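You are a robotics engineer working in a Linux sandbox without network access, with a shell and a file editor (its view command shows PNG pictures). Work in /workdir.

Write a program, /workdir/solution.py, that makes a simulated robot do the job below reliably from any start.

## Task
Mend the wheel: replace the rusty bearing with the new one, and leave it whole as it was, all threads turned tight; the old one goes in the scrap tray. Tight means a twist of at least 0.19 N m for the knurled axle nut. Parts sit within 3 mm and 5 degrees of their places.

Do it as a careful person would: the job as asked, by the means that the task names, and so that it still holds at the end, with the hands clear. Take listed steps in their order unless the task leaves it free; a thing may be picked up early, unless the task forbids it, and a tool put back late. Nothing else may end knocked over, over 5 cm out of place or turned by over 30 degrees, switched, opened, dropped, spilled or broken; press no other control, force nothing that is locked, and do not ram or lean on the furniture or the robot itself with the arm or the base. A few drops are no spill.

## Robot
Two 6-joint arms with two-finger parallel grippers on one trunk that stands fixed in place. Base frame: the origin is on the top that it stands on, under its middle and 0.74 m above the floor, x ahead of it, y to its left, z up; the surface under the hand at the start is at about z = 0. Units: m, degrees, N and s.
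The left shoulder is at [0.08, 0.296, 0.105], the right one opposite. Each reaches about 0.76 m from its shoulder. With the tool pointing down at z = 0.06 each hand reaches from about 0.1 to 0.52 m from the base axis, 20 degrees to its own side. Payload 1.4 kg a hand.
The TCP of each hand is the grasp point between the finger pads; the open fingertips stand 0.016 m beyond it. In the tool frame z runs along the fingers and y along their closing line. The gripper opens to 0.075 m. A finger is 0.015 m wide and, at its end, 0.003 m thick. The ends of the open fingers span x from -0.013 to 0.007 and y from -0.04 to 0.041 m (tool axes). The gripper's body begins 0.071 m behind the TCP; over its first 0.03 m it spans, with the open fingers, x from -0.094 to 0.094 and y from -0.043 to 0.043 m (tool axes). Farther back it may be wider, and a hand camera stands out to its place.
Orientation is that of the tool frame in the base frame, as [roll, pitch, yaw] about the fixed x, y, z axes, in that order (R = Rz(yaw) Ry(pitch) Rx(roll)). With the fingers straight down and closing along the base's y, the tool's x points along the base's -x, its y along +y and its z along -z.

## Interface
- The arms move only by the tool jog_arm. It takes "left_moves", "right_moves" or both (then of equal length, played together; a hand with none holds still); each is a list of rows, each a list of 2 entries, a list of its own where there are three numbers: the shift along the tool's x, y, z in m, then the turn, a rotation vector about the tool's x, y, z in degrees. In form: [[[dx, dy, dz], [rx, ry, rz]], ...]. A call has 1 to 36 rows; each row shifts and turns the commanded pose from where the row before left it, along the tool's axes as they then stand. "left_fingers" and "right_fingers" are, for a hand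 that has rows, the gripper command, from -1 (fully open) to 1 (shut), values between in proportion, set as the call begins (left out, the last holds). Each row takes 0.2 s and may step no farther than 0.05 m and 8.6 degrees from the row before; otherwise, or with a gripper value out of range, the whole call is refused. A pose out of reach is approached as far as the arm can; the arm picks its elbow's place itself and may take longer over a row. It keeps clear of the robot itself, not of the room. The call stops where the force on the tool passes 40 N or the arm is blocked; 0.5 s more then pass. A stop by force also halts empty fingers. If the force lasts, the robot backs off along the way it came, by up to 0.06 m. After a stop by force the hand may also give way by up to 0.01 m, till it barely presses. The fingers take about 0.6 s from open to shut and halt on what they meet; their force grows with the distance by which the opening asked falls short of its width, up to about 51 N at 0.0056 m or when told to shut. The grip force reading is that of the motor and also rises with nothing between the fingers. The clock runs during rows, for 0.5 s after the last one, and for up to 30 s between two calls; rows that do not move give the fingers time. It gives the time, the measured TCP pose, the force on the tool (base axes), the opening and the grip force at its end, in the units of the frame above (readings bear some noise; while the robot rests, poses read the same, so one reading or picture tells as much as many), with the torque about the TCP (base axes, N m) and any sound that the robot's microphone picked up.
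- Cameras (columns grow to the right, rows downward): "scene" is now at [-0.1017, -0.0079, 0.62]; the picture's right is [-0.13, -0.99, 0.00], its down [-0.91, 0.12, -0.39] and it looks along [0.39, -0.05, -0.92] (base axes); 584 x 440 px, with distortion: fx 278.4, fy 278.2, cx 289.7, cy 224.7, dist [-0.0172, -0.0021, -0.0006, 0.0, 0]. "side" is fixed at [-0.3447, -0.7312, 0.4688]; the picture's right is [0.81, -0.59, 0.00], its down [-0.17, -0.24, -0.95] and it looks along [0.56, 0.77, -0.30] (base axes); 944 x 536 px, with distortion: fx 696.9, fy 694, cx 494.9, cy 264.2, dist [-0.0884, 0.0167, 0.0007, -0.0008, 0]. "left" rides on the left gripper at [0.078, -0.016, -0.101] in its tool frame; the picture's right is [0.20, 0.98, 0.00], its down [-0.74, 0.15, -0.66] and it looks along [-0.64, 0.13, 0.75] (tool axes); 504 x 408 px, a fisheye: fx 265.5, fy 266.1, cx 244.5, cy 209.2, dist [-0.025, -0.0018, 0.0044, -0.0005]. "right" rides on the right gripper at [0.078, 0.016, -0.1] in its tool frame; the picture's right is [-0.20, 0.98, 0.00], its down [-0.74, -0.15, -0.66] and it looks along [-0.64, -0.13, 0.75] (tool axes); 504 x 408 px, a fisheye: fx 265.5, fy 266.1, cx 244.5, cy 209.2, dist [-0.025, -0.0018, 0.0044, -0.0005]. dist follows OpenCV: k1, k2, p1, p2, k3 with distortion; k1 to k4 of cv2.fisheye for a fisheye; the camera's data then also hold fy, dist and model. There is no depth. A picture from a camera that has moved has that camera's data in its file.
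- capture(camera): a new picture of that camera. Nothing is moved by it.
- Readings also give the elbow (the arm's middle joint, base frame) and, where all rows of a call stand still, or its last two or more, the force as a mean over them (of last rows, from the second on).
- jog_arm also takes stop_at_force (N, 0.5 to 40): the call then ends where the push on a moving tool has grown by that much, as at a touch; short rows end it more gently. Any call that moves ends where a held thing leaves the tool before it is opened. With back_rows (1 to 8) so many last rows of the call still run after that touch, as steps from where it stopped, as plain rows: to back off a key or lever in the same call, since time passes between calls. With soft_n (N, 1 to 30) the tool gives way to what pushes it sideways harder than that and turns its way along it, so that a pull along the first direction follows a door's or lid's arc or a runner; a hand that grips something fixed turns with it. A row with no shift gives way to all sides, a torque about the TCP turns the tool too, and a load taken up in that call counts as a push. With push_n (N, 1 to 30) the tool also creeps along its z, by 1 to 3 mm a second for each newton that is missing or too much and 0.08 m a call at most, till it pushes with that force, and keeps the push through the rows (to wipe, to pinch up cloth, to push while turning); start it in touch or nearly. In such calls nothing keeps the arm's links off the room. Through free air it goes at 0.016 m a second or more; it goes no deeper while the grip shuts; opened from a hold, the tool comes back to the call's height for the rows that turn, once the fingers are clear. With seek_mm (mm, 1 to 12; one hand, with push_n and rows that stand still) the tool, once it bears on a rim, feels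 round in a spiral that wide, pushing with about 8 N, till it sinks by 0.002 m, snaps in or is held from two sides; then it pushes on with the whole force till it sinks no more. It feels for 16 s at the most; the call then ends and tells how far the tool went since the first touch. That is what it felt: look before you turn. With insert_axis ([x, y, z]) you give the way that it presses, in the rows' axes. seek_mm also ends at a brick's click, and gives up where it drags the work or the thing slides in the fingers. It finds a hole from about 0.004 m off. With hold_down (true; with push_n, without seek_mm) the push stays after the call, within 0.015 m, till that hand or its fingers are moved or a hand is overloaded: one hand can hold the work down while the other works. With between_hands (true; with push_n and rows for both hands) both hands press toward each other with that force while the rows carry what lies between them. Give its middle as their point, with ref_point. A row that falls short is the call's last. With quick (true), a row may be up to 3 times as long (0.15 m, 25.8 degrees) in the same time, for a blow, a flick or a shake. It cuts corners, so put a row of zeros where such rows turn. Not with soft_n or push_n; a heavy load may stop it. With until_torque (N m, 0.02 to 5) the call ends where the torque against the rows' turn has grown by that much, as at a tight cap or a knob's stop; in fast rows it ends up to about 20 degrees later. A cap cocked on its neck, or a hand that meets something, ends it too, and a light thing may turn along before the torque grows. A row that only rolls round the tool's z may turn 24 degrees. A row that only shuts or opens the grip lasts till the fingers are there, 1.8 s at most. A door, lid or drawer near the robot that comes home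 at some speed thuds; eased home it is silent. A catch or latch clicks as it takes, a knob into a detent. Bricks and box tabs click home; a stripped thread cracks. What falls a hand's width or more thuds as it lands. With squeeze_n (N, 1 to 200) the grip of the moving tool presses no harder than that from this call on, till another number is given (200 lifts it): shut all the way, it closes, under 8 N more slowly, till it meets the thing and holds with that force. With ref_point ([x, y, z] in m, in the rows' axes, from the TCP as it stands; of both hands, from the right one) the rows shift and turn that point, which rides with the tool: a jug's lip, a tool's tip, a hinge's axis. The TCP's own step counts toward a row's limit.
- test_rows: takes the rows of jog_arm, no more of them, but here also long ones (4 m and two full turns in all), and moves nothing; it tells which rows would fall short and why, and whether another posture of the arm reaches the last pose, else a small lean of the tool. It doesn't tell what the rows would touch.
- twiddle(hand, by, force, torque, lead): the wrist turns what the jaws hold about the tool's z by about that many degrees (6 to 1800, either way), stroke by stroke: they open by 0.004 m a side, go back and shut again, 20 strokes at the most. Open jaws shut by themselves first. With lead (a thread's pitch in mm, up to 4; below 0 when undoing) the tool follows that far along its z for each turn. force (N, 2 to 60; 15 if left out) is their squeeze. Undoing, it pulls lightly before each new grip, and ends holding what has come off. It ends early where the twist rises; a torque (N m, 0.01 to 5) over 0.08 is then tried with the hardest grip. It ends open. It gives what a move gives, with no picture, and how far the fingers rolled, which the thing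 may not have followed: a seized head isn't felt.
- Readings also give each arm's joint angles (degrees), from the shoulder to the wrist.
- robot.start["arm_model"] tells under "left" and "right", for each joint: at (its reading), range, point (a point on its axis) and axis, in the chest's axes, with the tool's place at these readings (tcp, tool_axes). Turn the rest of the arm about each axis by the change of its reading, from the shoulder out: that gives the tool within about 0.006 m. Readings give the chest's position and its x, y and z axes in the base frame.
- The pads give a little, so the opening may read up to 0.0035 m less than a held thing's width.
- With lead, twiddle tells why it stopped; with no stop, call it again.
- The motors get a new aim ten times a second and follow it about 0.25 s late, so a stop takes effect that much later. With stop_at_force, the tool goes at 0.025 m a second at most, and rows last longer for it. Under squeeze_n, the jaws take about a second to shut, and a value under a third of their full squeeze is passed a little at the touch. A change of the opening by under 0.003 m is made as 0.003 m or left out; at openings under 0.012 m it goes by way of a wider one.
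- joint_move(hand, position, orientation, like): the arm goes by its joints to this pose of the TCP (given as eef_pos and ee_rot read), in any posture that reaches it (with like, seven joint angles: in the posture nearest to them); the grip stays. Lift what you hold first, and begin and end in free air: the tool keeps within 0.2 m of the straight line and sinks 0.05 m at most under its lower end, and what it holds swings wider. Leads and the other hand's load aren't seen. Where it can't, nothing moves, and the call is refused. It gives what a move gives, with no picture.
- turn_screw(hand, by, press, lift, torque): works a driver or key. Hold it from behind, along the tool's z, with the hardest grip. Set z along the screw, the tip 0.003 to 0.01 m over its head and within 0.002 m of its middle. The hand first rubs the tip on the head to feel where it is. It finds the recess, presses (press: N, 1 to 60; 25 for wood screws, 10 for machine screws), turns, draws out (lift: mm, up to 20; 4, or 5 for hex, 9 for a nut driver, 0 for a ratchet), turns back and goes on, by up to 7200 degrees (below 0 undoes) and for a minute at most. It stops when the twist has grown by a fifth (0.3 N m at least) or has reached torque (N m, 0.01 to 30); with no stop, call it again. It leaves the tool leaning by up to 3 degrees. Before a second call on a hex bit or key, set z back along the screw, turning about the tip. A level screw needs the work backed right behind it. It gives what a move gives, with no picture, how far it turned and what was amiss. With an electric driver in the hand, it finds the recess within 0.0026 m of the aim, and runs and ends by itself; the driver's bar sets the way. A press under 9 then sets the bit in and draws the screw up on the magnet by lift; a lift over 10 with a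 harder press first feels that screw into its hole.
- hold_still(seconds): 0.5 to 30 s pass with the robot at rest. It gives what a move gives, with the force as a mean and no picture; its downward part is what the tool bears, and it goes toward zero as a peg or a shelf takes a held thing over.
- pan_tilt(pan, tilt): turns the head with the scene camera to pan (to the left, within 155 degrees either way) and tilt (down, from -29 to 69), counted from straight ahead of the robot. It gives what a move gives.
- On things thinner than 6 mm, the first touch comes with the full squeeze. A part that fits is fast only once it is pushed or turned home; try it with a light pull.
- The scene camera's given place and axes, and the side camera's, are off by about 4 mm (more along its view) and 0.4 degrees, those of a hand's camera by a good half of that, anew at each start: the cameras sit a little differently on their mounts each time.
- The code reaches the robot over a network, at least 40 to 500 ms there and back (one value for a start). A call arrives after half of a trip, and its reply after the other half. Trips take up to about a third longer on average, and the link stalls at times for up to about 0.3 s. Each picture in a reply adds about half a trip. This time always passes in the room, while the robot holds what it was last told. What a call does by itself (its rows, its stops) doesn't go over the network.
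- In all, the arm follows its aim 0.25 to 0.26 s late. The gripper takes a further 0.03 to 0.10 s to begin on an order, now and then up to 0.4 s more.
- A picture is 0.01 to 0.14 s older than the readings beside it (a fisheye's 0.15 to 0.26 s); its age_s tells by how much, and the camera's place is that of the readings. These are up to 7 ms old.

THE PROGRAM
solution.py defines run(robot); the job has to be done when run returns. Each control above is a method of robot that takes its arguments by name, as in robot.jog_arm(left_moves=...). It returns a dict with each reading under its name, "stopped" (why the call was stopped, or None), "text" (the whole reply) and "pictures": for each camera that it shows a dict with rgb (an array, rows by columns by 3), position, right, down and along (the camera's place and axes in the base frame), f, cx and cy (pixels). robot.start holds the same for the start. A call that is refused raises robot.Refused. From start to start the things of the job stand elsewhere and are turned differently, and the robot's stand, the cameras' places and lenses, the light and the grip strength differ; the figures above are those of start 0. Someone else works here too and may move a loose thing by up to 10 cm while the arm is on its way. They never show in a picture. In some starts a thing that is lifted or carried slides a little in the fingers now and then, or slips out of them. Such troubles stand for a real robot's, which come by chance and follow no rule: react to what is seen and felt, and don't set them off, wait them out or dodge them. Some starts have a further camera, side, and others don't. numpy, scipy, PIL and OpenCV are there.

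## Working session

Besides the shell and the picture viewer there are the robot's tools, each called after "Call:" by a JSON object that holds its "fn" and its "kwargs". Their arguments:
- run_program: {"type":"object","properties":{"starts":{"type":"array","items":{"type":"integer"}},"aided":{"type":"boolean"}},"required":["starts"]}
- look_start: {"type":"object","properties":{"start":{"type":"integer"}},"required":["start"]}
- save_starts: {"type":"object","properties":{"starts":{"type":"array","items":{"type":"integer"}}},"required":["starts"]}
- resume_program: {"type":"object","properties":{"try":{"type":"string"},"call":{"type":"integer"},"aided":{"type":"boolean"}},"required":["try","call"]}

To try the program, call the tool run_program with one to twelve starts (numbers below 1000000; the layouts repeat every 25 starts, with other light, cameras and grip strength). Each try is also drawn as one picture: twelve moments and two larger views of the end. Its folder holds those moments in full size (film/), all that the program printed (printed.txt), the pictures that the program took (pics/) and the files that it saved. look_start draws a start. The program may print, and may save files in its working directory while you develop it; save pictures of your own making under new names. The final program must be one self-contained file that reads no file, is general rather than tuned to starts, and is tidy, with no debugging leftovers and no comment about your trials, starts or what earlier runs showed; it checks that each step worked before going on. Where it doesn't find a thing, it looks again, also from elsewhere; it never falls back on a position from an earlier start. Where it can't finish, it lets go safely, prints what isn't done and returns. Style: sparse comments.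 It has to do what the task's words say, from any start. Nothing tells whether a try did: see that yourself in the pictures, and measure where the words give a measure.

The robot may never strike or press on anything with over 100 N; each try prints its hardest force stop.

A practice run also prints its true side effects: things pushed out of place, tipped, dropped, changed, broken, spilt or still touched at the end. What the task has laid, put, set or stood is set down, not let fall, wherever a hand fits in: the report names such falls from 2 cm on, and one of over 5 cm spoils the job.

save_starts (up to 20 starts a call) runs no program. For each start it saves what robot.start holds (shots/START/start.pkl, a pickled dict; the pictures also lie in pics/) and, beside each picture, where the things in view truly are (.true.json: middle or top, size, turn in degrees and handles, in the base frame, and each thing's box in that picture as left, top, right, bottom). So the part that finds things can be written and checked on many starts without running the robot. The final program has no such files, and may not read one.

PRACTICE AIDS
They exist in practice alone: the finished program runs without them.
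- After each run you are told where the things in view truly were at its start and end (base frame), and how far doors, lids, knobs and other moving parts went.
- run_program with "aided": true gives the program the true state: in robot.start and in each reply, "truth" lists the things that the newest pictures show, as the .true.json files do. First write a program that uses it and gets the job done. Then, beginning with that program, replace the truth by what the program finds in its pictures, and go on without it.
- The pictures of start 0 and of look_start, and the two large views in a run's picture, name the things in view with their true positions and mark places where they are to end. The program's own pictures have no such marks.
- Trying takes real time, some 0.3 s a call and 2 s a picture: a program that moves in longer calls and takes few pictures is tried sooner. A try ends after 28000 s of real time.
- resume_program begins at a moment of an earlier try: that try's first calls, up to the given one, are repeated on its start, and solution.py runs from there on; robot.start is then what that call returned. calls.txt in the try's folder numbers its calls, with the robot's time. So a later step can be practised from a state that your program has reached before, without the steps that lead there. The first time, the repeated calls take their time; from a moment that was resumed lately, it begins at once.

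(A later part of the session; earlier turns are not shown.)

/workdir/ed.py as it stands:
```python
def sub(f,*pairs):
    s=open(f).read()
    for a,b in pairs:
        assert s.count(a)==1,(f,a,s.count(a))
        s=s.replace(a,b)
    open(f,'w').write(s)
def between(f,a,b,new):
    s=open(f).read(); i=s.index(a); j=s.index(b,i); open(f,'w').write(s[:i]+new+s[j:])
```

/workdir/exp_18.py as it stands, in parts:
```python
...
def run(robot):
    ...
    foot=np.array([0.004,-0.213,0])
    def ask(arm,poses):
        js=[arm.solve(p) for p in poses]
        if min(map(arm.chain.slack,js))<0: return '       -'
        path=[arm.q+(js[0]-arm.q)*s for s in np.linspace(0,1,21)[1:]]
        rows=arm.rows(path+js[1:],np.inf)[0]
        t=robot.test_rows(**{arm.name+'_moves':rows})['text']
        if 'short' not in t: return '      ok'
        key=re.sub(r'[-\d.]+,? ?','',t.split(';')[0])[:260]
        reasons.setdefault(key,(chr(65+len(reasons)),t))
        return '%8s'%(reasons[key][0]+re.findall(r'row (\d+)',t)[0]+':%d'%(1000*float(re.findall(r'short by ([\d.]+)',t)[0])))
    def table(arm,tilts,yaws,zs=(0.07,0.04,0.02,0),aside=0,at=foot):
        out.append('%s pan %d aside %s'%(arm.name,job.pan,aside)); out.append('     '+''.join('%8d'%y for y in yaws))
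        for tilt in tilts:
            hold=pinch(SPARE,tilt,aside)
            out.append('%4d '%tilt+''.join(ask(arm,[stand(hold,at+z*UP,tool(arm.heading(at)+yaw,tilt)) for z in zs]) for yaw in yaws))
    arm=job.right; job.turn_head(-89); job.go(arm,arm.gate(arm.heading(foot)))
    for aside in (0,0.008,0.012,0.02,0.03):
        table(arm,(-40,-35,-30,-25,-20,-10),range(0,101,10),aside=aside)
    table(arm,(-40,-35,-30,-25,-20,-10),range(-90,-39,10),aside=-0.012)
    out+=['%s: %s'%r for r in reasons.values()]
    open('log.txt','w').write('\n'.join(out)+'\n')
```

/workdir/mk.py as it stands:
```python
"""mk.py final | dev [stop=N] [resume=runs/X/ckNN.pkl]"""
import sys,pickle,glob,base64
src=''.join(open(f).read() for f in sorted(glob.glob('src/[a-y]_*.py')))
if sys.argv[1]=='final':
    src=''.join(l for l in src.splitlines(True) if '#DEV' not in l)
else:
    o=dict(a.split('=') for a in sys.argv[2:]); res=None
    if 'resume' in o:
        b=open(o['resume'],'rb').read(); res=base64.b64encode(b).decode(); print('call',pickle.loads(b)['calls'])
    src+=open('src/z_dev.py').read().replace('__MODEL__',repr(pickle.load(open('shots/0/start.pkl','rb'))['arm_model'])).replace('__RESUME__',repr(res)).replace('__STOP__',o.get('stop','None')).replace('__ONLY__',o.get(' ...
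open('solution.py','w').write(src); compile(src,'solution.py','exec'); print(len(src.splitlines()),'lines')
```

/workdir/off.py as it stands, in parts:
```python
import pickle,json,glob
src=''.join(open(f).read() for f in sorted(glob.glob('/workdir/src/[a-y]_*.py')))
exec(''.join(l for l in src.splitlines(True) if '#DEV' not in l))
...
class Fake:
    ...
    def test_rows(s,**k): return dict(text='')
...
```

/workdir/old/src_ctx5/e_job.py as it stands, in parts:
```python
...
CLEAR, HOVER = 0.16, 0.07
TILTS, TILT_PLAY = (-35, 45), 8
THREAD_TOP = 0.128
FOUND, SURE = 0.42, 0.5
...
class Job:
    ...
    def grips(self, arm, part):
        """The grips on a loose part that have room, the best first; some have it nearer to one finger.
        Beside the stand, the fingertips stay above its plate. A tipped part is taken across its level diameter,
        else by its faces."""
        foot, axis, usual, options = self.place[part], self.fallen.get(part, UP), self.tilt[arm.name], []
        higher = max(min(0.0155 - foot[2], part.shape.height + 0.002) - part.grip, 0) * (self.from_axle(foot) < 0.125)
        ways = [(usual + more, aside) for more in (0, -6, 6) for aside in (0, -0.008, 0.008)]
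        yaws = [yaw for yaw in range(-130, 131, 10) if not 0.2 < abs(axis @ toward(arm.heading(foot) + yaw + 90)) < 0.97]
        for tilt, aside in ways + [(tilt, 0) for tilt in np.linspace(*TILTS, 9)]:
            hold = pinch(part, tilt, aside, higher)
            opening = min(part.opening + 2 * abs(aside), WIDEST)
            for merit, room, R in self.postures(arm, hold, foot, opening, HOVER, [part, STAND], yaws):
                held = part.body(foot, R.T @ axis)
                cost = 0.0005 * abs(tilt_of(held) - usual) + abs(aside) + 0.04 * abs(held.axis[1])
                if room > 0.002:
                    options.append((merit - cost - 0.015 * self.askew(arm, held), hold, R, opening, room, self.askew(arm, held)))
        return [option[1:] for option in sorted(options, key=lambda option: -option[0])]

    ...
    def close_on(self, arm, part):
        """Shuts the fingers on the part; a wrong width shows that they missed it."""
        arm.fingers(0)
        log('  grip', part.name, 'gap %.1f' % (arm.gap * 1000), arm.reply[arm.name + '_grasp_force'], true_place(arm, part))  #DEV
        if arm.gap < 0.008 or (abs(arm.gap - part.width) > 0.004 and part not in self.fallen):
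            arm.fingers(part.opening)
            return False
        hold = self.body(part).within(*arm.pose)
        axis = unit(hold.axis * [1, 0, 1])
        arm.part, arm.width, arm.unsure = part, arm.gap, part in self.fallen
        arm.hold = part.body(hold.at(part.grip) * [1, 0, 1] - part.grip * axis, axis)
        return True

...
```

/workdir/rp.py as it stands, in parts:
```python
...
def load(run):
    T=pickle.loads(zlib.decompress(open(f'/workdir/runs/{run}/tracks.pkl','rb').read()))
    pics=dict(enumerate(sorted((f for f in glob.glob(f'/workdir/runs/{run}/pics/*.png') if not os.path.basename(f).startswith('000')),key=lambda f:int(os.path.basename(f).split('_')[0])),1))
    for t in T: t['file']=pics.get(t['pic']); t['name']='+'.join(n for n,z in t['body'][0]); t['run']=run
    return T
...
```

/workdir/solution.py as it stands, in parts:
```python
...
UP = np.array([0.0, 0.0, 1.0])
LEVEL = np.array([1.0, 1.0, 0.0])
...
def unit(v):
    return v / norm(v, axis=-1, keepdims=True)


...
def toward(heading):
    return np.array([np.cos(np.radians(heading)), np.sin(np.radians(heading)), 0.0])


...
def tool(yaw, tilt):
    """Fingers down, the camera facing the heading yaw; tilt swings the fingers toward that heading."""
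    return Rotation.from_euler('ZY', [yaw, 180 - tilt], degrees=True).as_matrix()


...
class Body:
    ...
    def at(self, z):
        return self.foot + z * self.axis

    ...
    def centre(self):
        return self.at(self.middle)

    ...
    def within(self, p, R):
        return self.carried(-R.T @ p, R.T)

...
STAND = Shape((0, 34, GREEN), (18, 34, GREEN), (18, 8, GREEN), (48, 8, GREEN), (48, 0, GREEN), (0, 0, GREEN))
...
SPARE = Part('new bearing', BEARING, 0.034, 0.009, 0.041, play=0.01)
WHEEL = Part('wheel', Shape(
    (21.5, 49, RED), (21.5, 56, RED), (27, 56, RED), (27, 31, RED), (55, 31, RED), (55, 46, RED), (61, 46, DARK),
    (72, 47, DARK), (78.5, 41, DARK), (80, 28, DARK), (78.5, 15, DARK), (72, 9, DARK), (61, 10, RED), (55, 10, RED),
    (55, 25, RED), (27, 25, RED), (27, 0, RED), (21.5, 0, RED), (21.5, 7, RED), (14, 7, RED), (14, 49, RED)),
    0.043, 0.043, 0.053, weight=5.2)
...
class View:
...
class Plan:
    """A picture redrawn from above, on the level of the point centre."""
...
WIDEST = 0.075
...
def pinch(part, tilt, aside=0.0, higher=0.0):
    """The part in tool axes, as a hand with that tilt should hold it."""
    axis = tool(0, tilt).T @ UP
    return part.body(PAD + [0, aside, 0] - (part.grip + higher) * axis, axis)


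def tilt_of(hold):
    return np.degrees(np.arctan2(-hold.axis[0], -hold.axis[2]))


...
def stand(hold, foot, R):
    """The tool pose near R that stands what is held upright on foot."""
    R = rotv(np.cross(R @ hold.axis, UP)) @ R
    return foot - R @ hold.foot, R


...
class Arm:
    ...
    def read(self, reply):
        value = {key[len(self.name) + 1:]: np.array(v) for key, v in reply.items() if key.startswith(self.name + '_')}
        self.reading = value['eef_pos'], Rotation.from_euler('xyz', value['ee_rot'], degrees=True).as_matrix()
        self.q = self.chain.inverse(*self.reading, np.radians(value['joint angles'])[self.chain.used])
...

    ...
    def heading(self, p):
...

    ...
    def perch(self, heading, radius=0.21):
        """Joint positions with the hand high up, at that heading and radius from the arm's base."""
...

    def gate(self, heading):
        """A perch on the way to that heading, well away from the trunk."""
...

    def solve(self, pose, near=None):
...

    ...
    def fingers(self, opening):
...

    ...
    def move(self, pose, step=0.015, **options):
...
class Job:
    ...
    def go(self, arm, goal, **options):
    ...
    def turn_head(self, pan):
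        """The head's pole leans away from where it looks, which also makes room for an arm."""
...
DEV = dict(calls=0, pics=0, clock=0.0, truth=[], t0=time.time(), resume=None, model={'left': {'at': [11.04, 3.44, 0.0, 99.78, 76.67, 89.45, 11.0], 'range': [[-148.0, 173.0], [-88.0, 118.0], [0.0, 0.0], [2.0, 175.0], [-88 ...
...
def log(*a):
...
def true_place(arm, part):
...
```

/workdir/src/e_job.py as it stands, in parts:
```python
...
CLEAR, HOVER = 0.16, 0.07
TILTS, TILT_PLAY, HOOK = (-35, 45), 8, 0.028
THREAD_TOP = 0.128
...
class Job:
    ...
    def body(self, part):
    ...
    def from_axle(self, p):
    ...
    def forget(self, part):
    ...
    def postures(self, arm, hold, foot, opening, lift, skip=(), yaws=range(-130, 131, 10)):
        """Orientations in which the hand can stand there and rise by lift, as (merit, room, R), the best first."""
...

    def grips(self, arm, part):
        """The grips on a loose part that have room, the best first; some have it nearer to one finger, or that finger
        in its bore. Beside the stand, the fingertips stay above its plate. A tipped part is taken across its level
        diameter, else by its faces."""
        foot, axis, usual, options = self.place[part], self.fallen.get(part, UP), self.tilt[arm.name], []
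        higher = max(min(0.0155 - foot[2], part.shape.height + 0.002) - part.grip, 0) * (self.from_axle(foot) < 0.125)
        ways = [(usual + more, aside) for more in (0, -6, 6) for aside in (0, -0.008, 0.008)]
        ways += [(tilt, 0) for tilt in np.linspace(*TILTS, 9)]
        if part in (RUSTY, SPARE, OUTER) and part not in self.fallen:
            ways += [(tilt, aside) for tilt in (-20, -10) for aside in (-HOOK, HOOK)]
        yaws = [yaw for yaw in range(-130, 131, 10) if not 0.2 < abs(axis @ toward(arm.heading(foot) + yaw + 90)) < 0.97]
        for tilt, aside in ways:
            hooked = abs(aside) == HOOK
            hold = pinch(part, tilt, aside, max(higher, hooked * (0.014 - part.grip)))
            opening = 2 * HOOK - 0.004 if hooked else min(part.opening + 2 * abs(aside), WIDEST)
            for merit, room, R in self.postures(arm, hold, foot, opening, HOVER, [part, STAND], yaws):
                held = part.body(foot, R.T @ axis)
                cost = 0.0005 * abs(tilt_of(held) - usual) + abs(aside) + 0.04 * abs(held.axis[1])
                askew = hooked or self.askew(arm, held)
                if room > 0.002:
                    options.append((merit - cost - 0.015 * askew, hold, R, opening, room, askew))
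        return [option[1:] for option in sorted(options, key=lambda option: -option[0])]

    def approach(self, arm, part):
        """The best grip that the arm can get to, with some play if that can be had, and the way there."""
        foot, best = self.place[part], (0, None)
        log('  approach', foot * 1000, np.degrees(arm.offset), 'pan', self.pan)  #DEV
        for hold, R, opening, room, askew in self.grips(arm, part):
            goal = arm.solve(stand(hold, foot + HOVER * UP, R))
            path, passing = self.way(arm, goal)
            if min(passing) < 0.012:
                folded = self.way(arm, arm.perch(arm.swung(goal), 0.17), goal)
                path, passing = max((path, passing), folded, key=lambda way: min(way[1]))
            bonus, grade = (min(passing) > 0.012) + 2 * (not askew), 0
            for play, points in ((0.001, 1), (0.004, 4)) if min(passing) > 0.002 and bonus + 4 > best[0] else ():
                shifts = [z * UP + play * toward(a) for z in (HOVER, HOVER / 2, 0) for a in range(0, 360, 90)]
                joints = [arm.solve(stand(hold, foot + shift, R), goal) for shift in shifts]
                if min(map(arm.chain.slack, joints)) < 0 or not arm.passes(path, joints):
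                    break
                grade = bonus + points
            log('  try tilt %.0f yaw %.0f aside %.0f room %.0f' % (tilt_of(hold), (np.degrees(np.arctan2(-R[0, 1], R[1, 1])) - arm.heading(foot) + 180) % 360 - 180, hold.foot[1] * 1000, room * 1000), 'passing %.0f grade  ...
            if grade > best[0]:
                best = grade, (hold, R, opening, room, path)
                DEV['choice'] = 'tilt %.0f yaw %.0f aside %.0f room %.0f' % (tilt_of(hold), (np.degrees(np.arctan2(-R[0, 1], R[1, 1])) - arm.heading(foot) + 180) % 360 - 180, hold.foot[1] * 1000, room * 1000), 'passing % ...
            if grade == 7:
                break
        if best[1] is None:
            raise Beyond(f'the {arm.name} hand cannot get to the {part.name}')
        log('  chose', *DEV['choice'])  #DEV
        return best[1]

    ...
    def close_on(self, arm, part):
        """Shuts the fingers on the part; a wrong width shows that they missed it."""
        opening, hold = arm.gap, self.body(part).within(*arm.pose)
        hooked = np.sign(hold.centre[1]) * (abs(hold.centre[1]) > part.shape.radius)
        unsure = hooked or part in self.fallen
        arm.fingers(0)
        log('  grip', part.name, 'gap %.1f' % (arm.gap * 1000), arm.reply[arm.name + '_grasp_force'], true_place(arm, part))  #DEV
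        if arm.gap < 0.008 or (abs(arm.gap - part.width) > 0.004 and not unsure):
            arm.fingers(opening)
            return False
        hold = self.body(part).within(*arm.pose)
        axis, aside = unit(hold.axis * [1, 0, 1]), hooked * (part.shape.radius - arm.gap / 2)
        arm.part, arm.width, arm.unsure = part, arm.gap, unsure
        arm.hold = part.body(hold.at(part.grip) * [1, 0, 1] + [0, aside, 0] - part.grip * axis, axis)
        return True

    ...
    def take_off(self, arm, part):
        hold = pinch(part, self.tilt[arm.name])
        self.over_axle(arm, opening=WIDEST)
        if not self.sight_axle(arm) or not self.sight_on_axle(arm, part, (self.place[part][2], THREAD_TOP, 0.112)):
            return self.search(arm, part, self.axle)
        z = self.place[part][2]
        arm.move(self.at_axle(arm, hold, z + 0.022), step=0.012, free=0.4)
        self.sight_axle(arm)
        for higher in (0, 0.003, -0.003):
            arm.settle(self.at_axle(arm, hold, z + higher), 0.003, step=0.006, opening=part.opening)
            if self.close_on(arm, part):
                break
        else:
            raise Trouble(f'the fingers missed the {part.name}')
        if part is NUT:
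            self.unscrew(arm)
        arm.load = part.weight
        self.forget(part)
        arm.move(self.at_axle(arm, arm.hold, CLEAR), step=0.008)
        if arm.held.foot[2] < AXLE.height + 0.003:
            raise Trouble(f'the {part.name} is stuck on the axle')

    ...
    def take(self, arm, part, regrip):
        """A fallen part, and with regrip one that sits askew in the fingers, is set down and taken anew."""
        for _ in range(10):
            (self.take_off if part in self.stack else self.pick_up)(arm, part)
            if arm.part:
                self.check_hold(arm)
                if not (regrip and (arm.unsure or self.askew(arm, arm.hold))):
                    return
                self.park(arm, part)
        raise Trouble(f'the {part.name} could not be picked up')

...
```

```bash
cd /workdir && grep "approach\|aside 28\|yaw [567]0 aside 8" runs/039_start18/log.txt | cut -c1-150 | head -40
```

```text
  51   approach [   8. -212.    0.] [ 2.6  0.1 -0.9 -1.6  1.1 -0.9] pan -88
  51   try tilt -25 yaw 60 aside 8 room 17 passing 17 grade 0 36 rows row 24: the arm would meet the robot's body; short by 0.005 m and 1.0 degre
  51   try tilt -31 yaw 50 aside 8 room 20 passing 20 grade 0 36 rows row 28: the arm would meet the robot's body; short by 0.008 m and 0.0 degre
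  51   try tilt -25 yaw 50 aside 8 room 15 passing 20 grade 0 36 rows row 28: the arm would meet the robot's body; short by 0.009 m and 0.0 degre
  51   try tilt -25 yaw 70 aside 8 room 14 passing 14 grade 0 36 rows row 22: the arm would meet the robot's body; short by 0.004 m and 4.0 degre
  51   try tilt -31 yaw 60 aside 8 room 17 passing 17 grade 0 36 rows row 25: the arm would meet the robot's body; short by 0.003 m and 1.0 degre
  51   try tilt -31 yaw 70 aside 8 room 16 passing 16 grade 0 36 rows row 24: the arm would meet the robot's body; short by 0.005 m and 1.0 degre
  51   try tilt -19 yaw 60 aside 8 room 14 passing 17 grade 0 36 rows row 22: the arm would meet the robot's body; short by 0.003 m and 3.0 degre
  51   try tilt -19 yaw 70 aside 8 room 10 passing 10 grade 0 36 rows row 22: the arm would meet the robot's body; short by 0.007 m and 7.0 degre
  51   try tilt -19 yaw 50 aside 8 room 8 passing 19 grade 0 35 rows row 23: the arm would meet the robot's body; short by 0.004 m and 2.0 degre
  51   try tilt -20 yaw 60 aside 28 room 34 passing 17 grade 0 35 rows row 28: the arm would meet the robot's body; short by 0.029 m and 2.0 degre
  51   try tilt -20 yaw 70 aside 28 room 35 passing 23 grade 0 36 rows row 29: the arm would meet the robot's body; short by 0.029 m and 2.0 degre
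  51   try tilt -20 yaw 50 aside 28 room 28 passing 12 grade 0 35 rows row 28: the arm would meet the robot's body; short by 0.027 m and 2.0 degre
  51   try tilt -20 yaw 80 aside 28 room 31 passing 20 grade 0 36 rows row 29: the arm would meet the robot's body; short by 0.03 m and 3.0 degree
  51   try tilt -20 yaw 90 aside 28 room 27 passing 16 grade 0 36 rows row 29: the arm would meet the robot's body; short by 0.03 m and 3.0 degree
  51   try tilt -20 yaw 100 aside 28 room 25 passing 13 grade 0 36 rows row 29: the arm would meet the robot's body; short by 0.029 m and 3.0 degre
  51   try tilt -20 yaw 40 aside 28 room 21 passing 35 grade 0 36 rows row 29: the arm would meet the robot's body; short by 0.026 m and 2.0 degre
  51   try tilt -10 yaw 60 aside 28 room 32 passing 23 grade 0 34 rows row 27: the arm would meet the robot's body; short by 0.027 m and 2.0 degre
  51   try tilt -20 yaw 110 aside 28 room 22 passing 11 grade 0 36 rows row 23: the arm would meet the robot's body; short by 0.005 m and 4.0 degre
  51   try tilt -10 yaw 70 aside 28 room 29 passing 19 grade 0 35 rows row 28: the arm would meet the robot's body; short by 0.028 m and 2.0 degre
  51   try tilt -10 yaw 80 aside 28 room 27 passing 16 grade 0 36 rows row 29: the arm would meet the robot's body; short by 0.029 m and 3.0 degre
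  51   try tilt -10 yaw 90 aside 28 room 26 passing 15 grade 0 36 rows row 29: the arm would meet the robot's body; short by 0.028 m and 3.0 degre
  51   try tilt -10 yaw 100 aside 28 room 26 passing 15 grade 0 36 rows row 25: the arm would meet the robot's body; short by 0.004 m and 1.0 degre
  51   try tilt -10 yaw 50 aside 28 room 23 passing 28 grade 0 34 rows row 27: the arm would meet the robot's body; short by 0.027 m and 2.0 degre
  51   try tilt -10 yaw 110 aside 28 room 23 passing 16 grade 0 36 rows row 23: the arm would meet the robot's body; short by 0.006 m and 4.0 degre
  51   try tilt -20 yaw 30 aside 28 room 14 passing 36 grade 0 36 rows row 29: the arm would meet the robot's body; short by 0.025 m and 2.0 degre
  51   try tilt -20 yaw 120 aside 28 room 15 passing 8 grade 0 36 rows row 22: the arm would meet the robot's body; short by 0.015 m and 15.0 degr
  51   try tilt -10 yaw 40 aside 28 room 13 passing 32 grade 0 33 rows row 26: the arm would meet the robot's body; short by 0.026 m and 2.0 degre
  51   try tilt -10 yaw 120 aside 28 room 13 passing 5 grade 0 36 rows row 21: the arm would meet the robot's body; short by 0.004 m and 4.0 degre
  51   try tilt -20 yaw 20 aside 28 room 7 passing 37 grade 0 36 rows row 32: the arm would meet the robot's body; short by 0.005 m and 1.0 degre
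  51   try tilt -10 yaw 30 aside 28 room 2 passing 29 grade 0 32 rows row 27: the arm would meet the robot's body; short by 0.01 m and 1.0 degree
  51   try tilt -10 yaw 130 aside 28 room 3 passing -9 grade 0 
```

```bash
cd /workdir && python3 - <<'E'
s=open('exp_18.py').read()
a=s.index("    def ask(")
s=s[:a]+'''    def ask(arm,poses):
        js=[arm.solve(p) for p in poses]
        if min(map(arm.chain.slack,js))<0: return None
        path=[arm.q+(js[0]-arm.q)*s for s in np.linspace(0,1,13)[1:]]
        rows=arm.rows(path+js[1:],np.inf)[0]
        t=robot.test_rows(**{arm.name+'_moves':rows})['text']
        return 'short' not in t
    def limit(arm,tilt,yaw,aside,higher):
        hold=pinch(SPARE,tilt,aside,higher); R=tool(123+yaw,tilt)
        f=lambda dx: ask(arm,[stand(hold,foot+[dx,0,z],R) for z in (0.07,0.035,0)])
        if not f(-0.008): return '    x'
        lo,hi=-0.008,0.024
        for _ in range(4):
            m=(lo+hi)/2
            lo,hi=(m,hi) if f(m) else (lo,m)
        return '%5.0f'%(lo*1000)
    arm=job.right; job.turn_head(-89); job.go(arm,arm.gate(arm.heading(foot)))
    job.go(arm,arm.perch(130,0.17))
    yaws=range(-90,111,20)
    for opening,aside in ((0.075,0.028),(0.052,0.028),(0.075,0.04),(0.075,-0.04),(0.02,0.012),(0.061,0.0)):
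        arm.fingers(opening)
        out.append('opening %s aside %s'%(opening,aside)); out.append('     '+''.join('%5d'%y for y in yaws))
        for tilt in (-25,-15,0):
            out.append('%4d '%tilt+''.join(limit(arm,tilt,yaw,aside,0.005) for yaw in yaws))
    open('log.txt','w').write('\\n'.join(out)+'\\n')
'''
open('exp_18.py','w').write(s)
import glob
src=''.join(open(f).read() for f in sorted(glob.glob('/workdir/src/[a-y]_*.py')))
open('/workdir/solution.py','w').write(''.join(l for l in src.splitlines(True) if '#DEV' not in l)+open('/workdir/exp_18.py').read())
E
python3 - <<'E'
exec(open('/workdir/off.py').read().split("if __name__")[0])
import pickle
d=pickle.load(open('/workdir/shots/18/start.pkl','rb'))
v=View(d['pictures']['scene']); p=Plan(v,np.array([0.06,-0.25,0]),0.2,0.0005)
im=np.uint8(p.rgb[::-1,::-1,::-1].clip(0,255)).copy()
for k in range(0,801,100): cv2.line(im,(k,0),(k,800),(0,255,0),1); cv2.line(im,(0,k),(800,k),(0,255,0),1)
cv2.imwrite('/workdir/m.png',im)
E
```

```text
(no output)
```

Call:
{"fn": "run_program", "kwargs": {"starts": [18], "aided": true}}

```text
start 18: the program ran to its end; ended at 52 s after 480 calls; force stops 0; side effects: none; picture: runs/040_start18/film.png
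truly, at the start (base frame, m): bearing middle [0.004, -0.213, 0.008], turned 171.0 degrees; sack truck wheel middle [0.165, 0.0, 0.071], turned -90.0 degrees; bearing middle [0.165, 0.0, 0.1], turned -90.0 degrees; spacer collar middle [0.165, 0.0, 0.113], turned -90.0 degrees; knurled axle nut middle [0.165, 0.0, 0.127], turned -90.0 degrees; hub cap middle [0.165, 0.0, 0.144], turned -90.0 degrees; scrap tray inside top [0.26, -0.27, 0.004], turned -90.0 degrees; scrap tray middle [0.26, -0.27, 0.018], turned -90.0 degrees; leaflet middle [0.367, 0.088, 0.133], turned -91.0 degrees; bolt keep middle [0.315, 0.7, 0.012], turned -86.0 degrees; deadbolt middle [0.665, -0.06, 0.01], turned -11.0 degrees; door key middle [0.429, 0.785, 0.042], turned -90.0 degrees
truly, at the end (base frame, m): bearing middle [0.004, -0.213, 0.008], turned 171.0 degrees; sack truck wheel middle [0.165, 0.0, 0.071], turned -90.0 degrees; bearing middle [0.165, 0.0, 0.1], turned -90.0 degrees; spacer collar middle [0.165, 0.0, 0.113], turned -90.0 degrees; knurled axle nut middle [0.165, 0.0, 0.127], turned -90.0 degrees; hub cap middle [0.165, 0.0, 0.144], turned -90.0 degrees; scrap tray inside top [0.26, -0.27, 0.004], turned -90.0 degrees; leaflet middle [0.367, 0.088, 0.133], turned -91.0 degrees; scrap tray middle [0.26, -0.27, 0.018], turned -90.0 degrees; bolt keep middle [0.315, 0.7, 0.012], turned -86.0 degrees
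```

```bash
cd /workdir && cat runs/040_start18/log.txt
```

```text
opening 0.075 aside 0.028
       -90  -70  -50  -30  -10   10   30   50   70   90  110
 -25     x    x    x    x    x    4   10    8    4    4    x
 -15     x    x    x    x    x    x    x    8    6    4   -2
   0     x    x    x    x    x    x    x    8    2   -4   -6
opening 0.052 aside 0.028
       -90  -70  -50  -30  -10   10   30   50   70   90  110
 -25     x    x    x    x    x    4   10   10   12   14    x
 -15     x    x    x    x    x    x    x   10   12   12   10
   0     x    x    x    x    x    x    x    8    6    6    6
opening 0.075 aside 0.04
       -90  -70  -50  -30  -10   10   30   50   70   90  110
 -25     x    x    x    x    x    2    8   10   12   16   12
 -15     x    x    x    x    x    x   10   10   12   12   10
   0     x    x    x    x    x    x   10    8    6    6    6
opening 0.075 aside -0.04
       -90  -70  -50  -30  -10   10   30   50   70   90  110
 -25     x    x    x    0   12   10    x    x    x    x    x
 -15     x    2    6   10   12   -4    x    x    x    x    x
   0     x    4    6    6    6    x    x    x    x    x    x
opening 0.02 aside 0.012
       -90  -70  -50  -30  -10   10   30   50   70   90  110
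 -25     x    x    x    x    x    x   -4   10   12   14    x
 -15     x    x    x    x    x    x    x   10   12   12    8
   0     x    x    x    x    x    x    x    8    6    6    6
opening 0.061 aside 0.0
       -90  -70  -50  -30  -10   10   30   50   70   90  110
 -25     x    x    x    x    x    x    x    x    0    x    x
 -15     x    x    x    x    x    x    x    x   -4    x    x
   0     x    x    x    x    x    x    x    x    x    x    x
```

View /workdir/m.png

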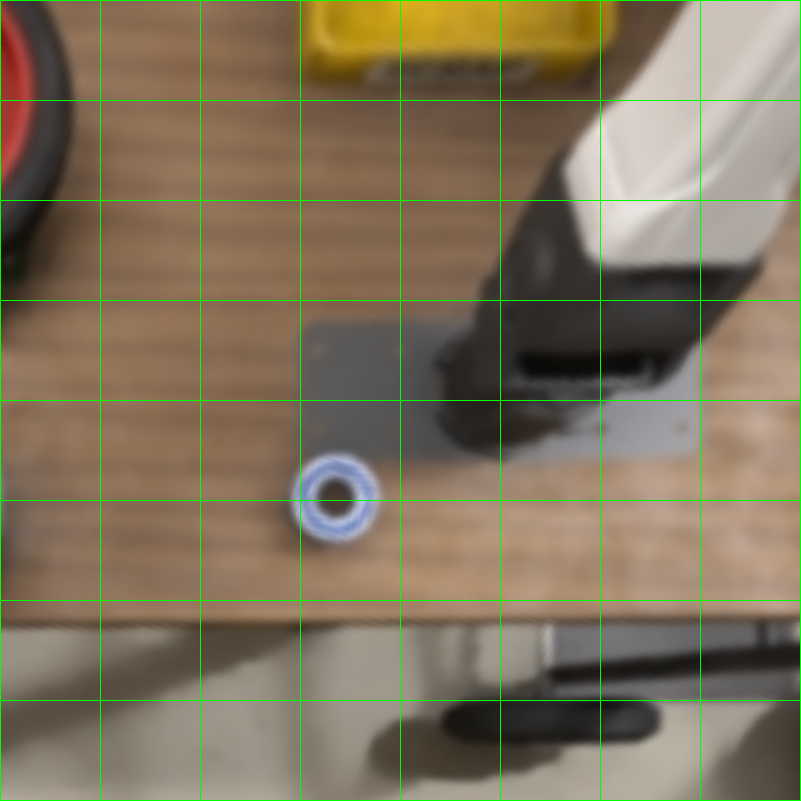

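```bash
cd /workdir && python3 - <<'E'
from ed import *
sub('src/e_job.py',
('''(-35, 45), 8, 0.028''','''(-35, 45), 8, 0.0395'''),
('''            opening = 2 * HOOK - 0.004 if hooked else min(part.opening + 2 * abs(aside), WIDEST)
''','''            opening = min(part.opening + 2 * abs(aside), WIDEST)
'''),
('''for tilt in (-20, -10) for aside''','''for tilt in (-25, -15) for aside'''))
E
python3 mk.py dev only=1;  python3 - <<'E'
s=open('/workdir/solution.py').read()
a="        for _ in range(10):\n            try:"
assert a in s
open('/workdir/solution.py','w').write(s.replace(a,a.replace('10','3')))
E
```

```text
1740 lines
```

Call:
{"fn": "run_program", "kwargs": {"starts": [18,43,93,118], "aided": true}}

```text
start 18: the program ran to its end; ended at 124 s after 217 calls; force stops 0; side effects: none; picture: runs/041_start18/film.png
truly, at the start (base frame, m): bearing middle [0.004, -0.213, 0.008], turned 171.0 degrees; sack truck wheel middle [0.165, 0.0, 0.071], turned -90.0 degrees; bearing middle [0.165, 0.0, 0.1], turned -90.0 degrees; spacer collar middle [0.165, 0.0, 0.113], turned -90.0 degrees; knurled axle nut middle [0.165, 0.0, 0.127], turned -90.0 degrees; hub cap middle [0.165, 0.0, 0.144], turned -90.0 degrees; scrap tray inside top [0.26, -0.27, 0.004], turned -90.0 degrees; scrap tray middle [0.26, -0.27, 0.018], turned -90.0 degrees; leaflet middle [0.367, 0.088, 0.133], turned -91.0 degrees; bolt keep middle [0.315, 0.7, 0.012], turned -86.0 degrees; deadbolt middle [0.665, -0.06, 0.01], turned -11.0 degrees; door key middle [0.429, 0.785, 0.042], turned -90.0 degrees
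truly, at the end (base frame, m): bearing middle [0.004, -0.213, 0.008], turned 171.0 degrees; sack truck wheel middle [0.165, 0.0, 0.071], turned -90.0 degrees; bearing middle [0.165, 0.0, 0.1], turned -90.0 degrees; spacer collar middle [0.165, 0.0, 0.113], turned -90.0 degrees; knurled axle nut middle [0.165, 0.0, 0.127], turned -90.0 degrees; hub cap middle [0.165, 0.0, 0.144], turned -90.0 degrees; scrap tray inside top [0.26, -0.27, 0.004], turned -90.0 degrees; scrap tray middle [0.26, -0.27, 0.018], turned -90.0 degrees; leaflet middle [0.367, 0.088, 0.133], turned -91.0 degrees; lock cover middle [0.305, 0.84, 0.007], turned -90.0 degrees
601, in run
    if skip_step(job, i, name): continue  #DEV
       ~~~~~~~~~^^^^^^^^^^^^^^
  File "solution.py", line 1714, in skip_step
    job.shift(job.right, SPARE, job.put_on)
    ~~~~~~~~~^^^^^^^^^^^^^^^^^^^^^^^^^^^^^^
  File "solution.py", line 1564, in shift
    raise Trouble(f'the {part.name} could not be put in its place')
<run_path>.Trouble: the new bearing could not be put in its place

start 43: the program ran to its end; ended at 217 s after 279 calls; force stops 0; side effects: none; picture: runs/041_start43/film.png
truly, at the start (base frame, m): bearing middle [0.004, -0.213, 0.008], turned 171.0 degrees; sack truck wheel middle [0.165, 0.0, 0.071], turned -90.0 degrees; bearing middle [0.165, 0.0, 0.1], turned -90.0 degrees; spacer collar middle [0.165, 0.0, 0.113], turned -90.0 degrees; knurled axle nut middle [0.165, 0.0, 0.127], turned -90.0 degrees; hub cap middle [0.165, 0.0, 0.144], turned -90.0 degrees; scrap tray inside top [0.26, -0.27, 0.004], turned -90.0 degrees; scrap tray middle [0.26, -0.27, 0.018], turned -90.0 degrees; leaflet middle [0.367, 0.089, 0.133], turned -91.0 degrees; bolt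 keep middle [0.315, 0.7, 0.012], turned -86.0 degrees; deadbolt middle [0.665, -0.06, 0.01], turned -11.0 degrees; door key middle [0.429, 0.785, 0.042], turned -90.0 degrees
truly, at the end (base frame, m): bearing middle [0.004, -0.213, 0.008], turned 171.0 degrees; sack truck wheel middle [0.165, 0.0, 0.071], turned -90.0 degrees; bearing middle [0.165, 0.0, 0.1], turned -90.0 degrees; spacer collar middle [0.165, 0.0, 0.113], turned -90.0 degrees; knurled axle nut middle [0.165, 0.0, 0.127], turned -90.0 degrees; hub cap middle [0.165, 0.0, 0.144], turned -90.0 degrees; scrap tray inside top [0.26, -0.27, 0.004], turned -90.0 degrees; scrap tray middle [0.26, -0.27, 0.018], turned -90.0 degrees; bolt keep middle [0.315, 0.7, 0.012], turned -86.0 degrees; leaflet middle [0.367, 0.089, 0.133], turned -91.0 degrees; door key middle [0.429, 0.785, 0.042], turned -90.0 degrees; lock cover middle [0.305, 0.84, 0.007], turned -90.0 degrees
601, in run
    if skip_step(job, i, name): continue  #DEV
       ~~~~~~~~~^^^^^^^^^^^^^^
  File "solution.py", line 1714, in skip_step
    job.shift(job.right, SPARE, job.put_on)
    ~~~~~~~~~^^^^^^^^^^^^^^^^^^^^^^^^^^^^^^
  File "solution.py", line 1564, in shift
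    raise Trouble(f'the {part.name} could not be put in its place')
<run_path>.Trouble: the new bearing could not be put in its place

start 93: the simulator could not run this start; take another

start 118: the simulator could not run this start; take another
```

```bash
cd /workdir && for s in 18 43 93 118; do grep -v "  try\|route" runs/041_start$s/log.txt | tail -n +11 | cut -c1-150 | head -36; echo; done
```

```text
  46 postures {'left': 13, 'right': -25} 85
  51   approach [   8. -212.    0.] [ 2.7  0.3 -1.  -1.5  1.1 -0.9] pan -88
new bearing: the right hand cannot get to the new bearing
  76   approach [   8. -212.    0.] [-0.4  0.3  0.3  1.5  0.6 -0.2] pan 0
  76   chose tilt -15 yaw -120 aside 40 room 11 passing 13 grade 5
  93   fit new bearing q=0.86 [-6.3 -0.5  4. ] [-0.5  0.1] pic 11
  95   fit new bearing q=0.88 [-0.6  0.2  1.2] [-0.8  0.2] pic 12
  96   !! left hand out of reach, approached as far as the arm can: row 3 (row 3: the arm would meet the robot's body; short by 0.006 m and 0.0 degree
new bearing: the left arm fell short
 112   approach [   0.1 -210.9    0. ] [-0.5  0.7  0.4  1.5  0.2 -0.2] pan 1
new bearing: the left hand cannot get to the new bearing
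Traceback (most recent call last):
  File "solution.py", line 1734, in run
    _run(Spy(robot))
    ~~~~^^^^^^^^^^^^
  File "solution.py", line 1601, in run
    if skip_step(job, i, name): continue  #DEV
       ~~~~~~~~~^^^^^^^^^^^^^^
  File "solution.py", line 1714, in skip_step
    job.shift(job.right, SPARE, job.put_on)
    ~~~~~~~~~^^^^^^^^^^^^^^^^^^^^^^^^^^^^^^
  File "solution.py", line 1564, in shift
    raise Trouble(f'the {part.name} could not be put in its place')
<run_path>.Trouble: the new bearing could not be put in its place


  57 postures {'left': 13, 'right': -25} 85
  64   approach [   6. -216.    0.] [ 1.9 -0.8 -0.2 -1.   1.2 -1.8] pan -88
  64   chose tilt -25 yaw -10 aside -40 room 14 passing 38 grade 5
 113   fit new bearing q=0.89 [12.2 -1.7  2.6] [0.1 0.2] pic 11
 122   approach [  17.8 -217.8    0. ] [ 1.9 -0.8  0.2 -1.6  1.1 -1.7] pan -85
new bearing: the right hand cannot get to the new bearing
 161   approach [  17.8 -217.8    0. ] [-0.2  1.5 -1.   1.5  0.5 -0.1] pan -6
new bearing: the left hand cannot get to the new bearing
 185   approach [  17.8 -217.8    0. ] [ 1.9 -0.8  0.2 -1.6  1.1 -1.7] pan -85
new bearing: the right hand cannot get to the new bearing
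Traceback (most recent call last):
  File "solution.py", line 1734, in run
    _run(Spy(robot))
    ~~~~^^^^^^^^^^^^
  File "solution.py", line 1601, in run
    if skip_step(job, i, name): continue  #DEV
       ~~~~~~~~~^^^^^^^^^^^^^^
  File "solution.py", line 1714, in skip_step
    job.shift(job.right, SPARE, job.put_on)
    ~~~~~~~~~^^^^^^^^^^^^^^^^^^^^^^^^^^^^^^
  File "solution.py", line 1564, in shift
    raise Trouble(f'the {part.name} could not be put in its place')
<run_path>.Trouble: the new bearing could not be put in its place



grep: runs/041_start93/log.txt: No such file or directory
grep: runs/041_start118/log.txt: No such file or directory
```

```bash
cd /workdir && python3 - <<'E'
s=open('exp_18.py').read()
s=s.replace("yaws=range(-90,111,20)","yaws=range(-50,121,10)").replace("lo,hi=-0.008,0.024","lo,hi=0.006,0.038").replace("f(-0.008)","f(0.006)")
s=s.replace("((0.075,0.028),(0.052,0.028),(0.075,0.04),(0.075,-0.04),(0.02,0.012),(0.061,0.0))","((0.075,0.044),(0.075,-0.044))").replace("(-25,-15,0):","(-45,-40,-35,-30,-25,-20):")
open('exp_18.py','w').write(s)
import glob
src=''.join(open(f).read() for f in sorted(glob.glob('/workdir/src/[a-y]_*.py')))
open('/workdir/solution.py','w').write(''.join(l for l in src.splitlines(True) if '#DEV' not in l)+open('/workdir/exp_18.py').read())
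E
grep "aside -\?40" runs/041_start18/log.txt | head -24 | cut -c8-150
```

```text
try tilt -25 yaw 90 aside 40 room 28 passing 22 grade 0 36 rows row 29: the arm would meet the robot's body; short by 0.03 m and 3.0 degree
try tilt -25 yaw 80 aside 40 room 33 passing 15 grade 0 36 rows row 29: the arm would meet the robot's body; short by 0.027 m and 2.0 degre
try tilt -25 yaw 70 aside 40 room 38 passing 38 grade 0 36 rows row 29: the arm would meet the robot's body; short by 0.029 m and 2.0 degre
try tilt -25 yaw 60 aside 40 room 43 passing 43 grade 0 36 rows row 29: the arm would meet the robot's body; short by 0.027 m and 2.0 degre
try tilt -25 yaw 100 aside 40 room 25 passing 25 grade 0 36 rows row 29: the arm would meet the robot's body; short by 0.03 m and 3.0 degree
try tilt -25 yaw 50 aside 40 room 43 passing 43 grade 0 36 rows row 29: the arm would meet the robot's body; short by 0.027 m and 2.0 degre
try tilt -25 yaw 40 aside 40 room 37 passing 42 grade 0 36 rows row 29: the arm would meet the robot's body; short by 0.026 m and 2.0 degre
try tilt -25 yaw -20 aside -40 room 24 passing 41 grade 0 36 rows row 21: the arm would meet the robot's body; short by 0.024 m and 8.0 degre
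try tilt -25 yaw 30 aside 40 room 23 passing 41 grade 0 36 rows row 29: the arm would meet the robot's body; short by 0.026 m and 2.0 degre
try tilt -15 yaw 40 aside 40 room 27 passing 14 grade 0 33 rows row 26: the arm would meet the robot's body; short by 0.026 m and 2.0 degre
try tilt -15 yaw 50 aside 40 room 36 passing 18 grade 0 34 rows row 27: the arm would meet the robot's body; short by 0.028 m and 2.0 degre
try tilt -15 yaw 60 aside 40 room 35 passing 22 grade 0 34 rows row 27: the arm would meet the robot's body; short by 0.027 m and 2.0 degre
try tilt -15 yaw 70 aside 40 room 32 passing 27 grade 0 35 rows row 28: the arm would meet the robot's body; short by 0.029 m and 3.0 degre
try tilt -15 yaw 80 aside 40 room 29 passing 29 grade 0 36 rows row 29: the arm would meet the robot's body; short by 0.028 m and 3.0 degre
try tilt -15 yaw -90 aside -40 room 27 passing 27 grade 0 26 rows row 19: the arm would meet the robot's body; short by 0.021 m and 2.0 degre
try tilt -15 yaw 90 aside 40 room 27 passing 27 grade 0 36 rows row 29: the arm would meet the robot's body; short by 0.027 m and 3.0 degre
try tilt -15 yaw -100 aside -40 room 25 passing 25 grade 0 26 rows row 19: the arm would meet the robot's body; short by 0.022 m and 2.0 degre
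try tilt -15 yaw 100 aside 40 room 25 passing 25 grade 0 36 rows row 29: the arm would meet the robot's body; short by 0.029 m and 3.0 degre
try tilt -25 yaw 110 aside 40 room 21 passing 21 grade 0 36 rows row 29: the arm would meet the robot's body; short by 0.031 m and 3.0 degre
try tilt -15 yaw -110 aside -40 room 24 passing 24 grade 0 27 rows row 20: the arm would meet the robot's body; short by 0.022 m and 2.0 degre
try tilt -15 yaw 110 aside 40 room 24 passing 24 grade 0 36 rows row 29: the arm would meet the robot's body; short by 0.03 m and 3.0 degree
try tilt -25 yaw -120 aside -40 room 17 passing 17 grade 0 26 rows row 13: the arm would meet the robot's body; short by 0.004 m and 1.0 degre
try tilt -25 yaw -10 aside -40 room 16 passing 40 grade 0 36 rows row 29: the arm would meet the robot's body; short by 0.023 m and 2.0 degre
try tilt -25 yaw -80 aside -40 room 14 passing 33 grade 0 25 rows row 18: the arm would meet the robot's body; short by 0.022 m and 2.0 degre
```

Call:
{"fn": "run_program", "kwargs": {"starts": [18], "aided": true}}

```text
start 18: the program ran to its end; ended at 47 s after 479 calls; force stops 0; side effects: none; picture: runs/042_start18/film.png
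truly, at the start (base frame, m): bearing middle [0.004, -0.213, 0.008], turned 171.0 degrees; sack truck wheel middle [0.165, 0.0, 0.071], turned -90.0 degrees; bearing middle [0.165, 0.0, 0.1], turned -90.0 degrees; spacer collar middle [0.165, 0.0, 0.113], turned -90.0 degrees; knurled axle nut middle [0.165, 0.0, 0.127], turned -90.0 degrees; hub cap middle [0.165, 0.0, 0.144], turned -90.0 degrees; scrap tray inside top [0.26, -0.27, 0.004], turned -90.0 degrees; scrap tray middle [0.26, -0.27, 0.018], turned -90.0 degrees; leaflet middle [0.367, 0.088, 0.133], turned -91.0 degrees; bolt keep middle [0.315, 0.7, 0.012], turned -86.0 degrees; deadbolt middle [0.665, -0.06, 0.01], turned -11.0 degrees; door key middle [0.429, 0.785, 0.042], turned -90.0 degrees
truly, at the end (base frame, m): bearing middle [0.004, -0.213, 0.008], turned 171.0 degrees; sack truck wheel middle [0.165, 0.0, 0.071], turned -90.0 degrees; bearing middle [0.165, 0.0, 0.1], turned -90.0 degrees; spacer collar middle [0.165, 0.0, 0.113], turned -90.0 degrees; knurled axle nut middle [0.165, 0.0, 0.127], turned -90.0 degrees; hub cap middle [0.165, 0.0, 0.144], turned -90.0 degrees; scrap tray inside top [0.26, -0.27, 0.004], turned -90.0 degrees; leaflet middle [0.367, 0.088, 0.133], turned -91.0 degrees; scrap tray middle [0.26, -0.27, 0.018], turned -90.0 degrees; bolt keep middle [0.315, 0.7, 0.012], turned -86.0 degrees
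```

```bash
cd /workdir && cat runs/042_start18/log.txt
```

```text
opening 0.075 aside 0.044
       -50  -40  -30  -20  -10    0   10   20   30   40   50   60   70   80   90  100  110  120
 -45     x    x    x    x    x    x    x    x    8    8   10   12   14   16   18    x    x    x
 -40     x    x    x    x    x    x    x    6    8   10   10   12   14   16   18    x    x    x
 -35     x    x    x    x    x    x    x    6    8   10   12   12   14   16   20   20    x    x
 -30     x    x    x    x    x    x    x    8    8   10   12   14   16   18   20   20    x    x
 -25     x    x    x    x    x    x    x    8    8   10   12   14   16   18   20   18   16    x
 -20     x    x    x    x    x    x    x    8   10   10   12   14   16   18   18   16   14    8
opening 0.075 aside -0.044
       -50  -40  -30  -20  -10    0   10   20   30   40   50   60   70   80   90  100  110  120
 -45     x    x    x    x    x    x    x    x    x    x    x    x    x    x    x    x    x    x
 -40     x    x    x    x   14   12   12   10   10    x    x    x    x    x    x    x    x    x
 -35     x    x    x    x   14   14   12   10    x    x    x    x    x    x    x    x    x    x
 -30     x    x    x   16   14   14   12    6    x    x    x    x    x    x    x    x    x    x
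 -25     x    x    x   16   16   14   12    x    x    x    x    x    x    x    x    x    x    x
 -20     x    x   14   16   16   14    6    x    x    x    x    x    x    x    x    x    x    x
```

```bash
cd /workdir && python3 - <<'E'
from ed import *
f='src/e_job.py'
sub(f,
('''TILTS, TILT_PLAY, HOOK = (-35, 45), 8, 0.0395
''','''TILTS, TILT_PLAY = (-35, 45), 8
'''),
('''        opening, hold = arm.gap, self.body(part).within(*arm.pose)
        hooked = np.sign(hold.centre[1]) * (abs(hold.centre[1]) > part.shape.radius)
        unsure = hooked or part in self.fallen
''',''),
('''        if arm.gap < 0.008 or (abs(arm.gap - part.width) > 0.004 and not unsure):
            arm.fingers(opening)
            return False
        hold = self.body(part).within(*arm.pose)
        axis, aside = unit(hold.axis * [1, 0, 1]), hooked * (part.shape.radius - arm.gap / 2)
        arm.part, arm.width, arm.unsure = part, arm.gap, unsure
        arm.hold = part.body(hold.at(part.grip) * [1, 0, 1] + [0, aside, 0] - part.grip * axis, axis)
''','''        if arm.gap < 0.008 or (abs(arm.gap - part.width) > 0.004 and part not in self.fallen):
            arm.fingers(part.opening)
            return False
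        hold = self.body(part).within(*arm.pose)
        axis = unit(hold.axis * [1, 0, 1])
        arm.part, arm.width, arm.unsure = part, arm.gap, part in self.fallen
        arm.hold = part.body(hold.at(part.grip) * [1, 0, 1] - part.grip * axis, axis)
'''),
('''        if self.close_on(arm, part):
            arm.load = part.weight
            self.forget(part)
        arm.move(stand(hold, was + HOVER''','''        if abs(hold.foot[1]) > part.shape.radius:
            arm.fingers(0.015)
            self.place[part] = self.place[part] - 0.03 * np.sign(hold.foot[1]) * R[:, 1] * LEVEL
            log('  dragged', true_place(arm, part), arm.reply[arm.name + '_contact_force'])  #DEV
        elif self.close_on(arm, part):
            arm.load = part.weight
            self.forget(part)
        arm.move(stand(hold, was + HOVER'''))
between(f,'    def grips(self','    def approach(self','''    def grips(self, arm, part):
        """The grips on a loose part that have room, the best first; some have it nearer to one finger. The last resort
        is one fingertip on its top, which drags it out. Beside the stand, the fingertips stay above its plate.
        A tipped part is taken across its level diameter, else by its faces."""
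        foot, axis, usual, options = self.place[part], self.fallen.get(part, UP), self.tilt[arm.name], []
        top, rim = part.shape.height + 0.002, WIDEST / 2 + part.shape.radius - 0.0035
        height = max(min(0.0155 - foot[2], top) * (self.from_axle(foot) < 0.125), part.grip)
        ways = [(usual + more, aside, height) for more in (0, -6, 6) for aside in (0, -0.008, 0.008)]
        ways += [(tilt, 0, height) for tilt in np.linspace(*TILTS, 9)]
        ways += [(tilt, aside, top) for tilt in (-25, -15) for aside in (-rim, rim) if part not in (WHEEL, *self.fallen)]
        yaws = [yaw for yaw in range(-130, 131, 10) if not 0.2 < abs(axis @ toward(arm.heading(foot) + yaw + 90)) < 0.97]
        for tilt, aside, height in ways:
            hold = pinch(part, tilt, aside, height - part.grip)
            opening = min(part.opening + 2 * abs(aside), WIDEST)
            for merit, room, R in self.postures(arm, hold, foot, opening, HOVER, [part, STAND], yaws):
                held = part.body(foot, R.T @ axis)
                cost = 0.0005 * abs(tilt_of(held) - usual) + abs(aside) + 0.04 * abs(held.axis[1])
                askew = self.askew(arm, held) or abs(aside) == rim
                if room > 0.002:
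                    options.append((merit - cost - 0.015 * askew, hold, R, opening, room, askew))
        return [option[1:] for option in sorted(options, key=lambda option: -option[0])]

''')
E
python3 mk.py dev only=1;  python3 - <<'E'
s=open('/workdir/solution.py').read()
a="        for _ in range(10):\n            try:"
assert a in s
open('/workdir/solution.py','w').write(s.replace(a,a.replace('10','3')))
E
```

```text
1740 lines
```

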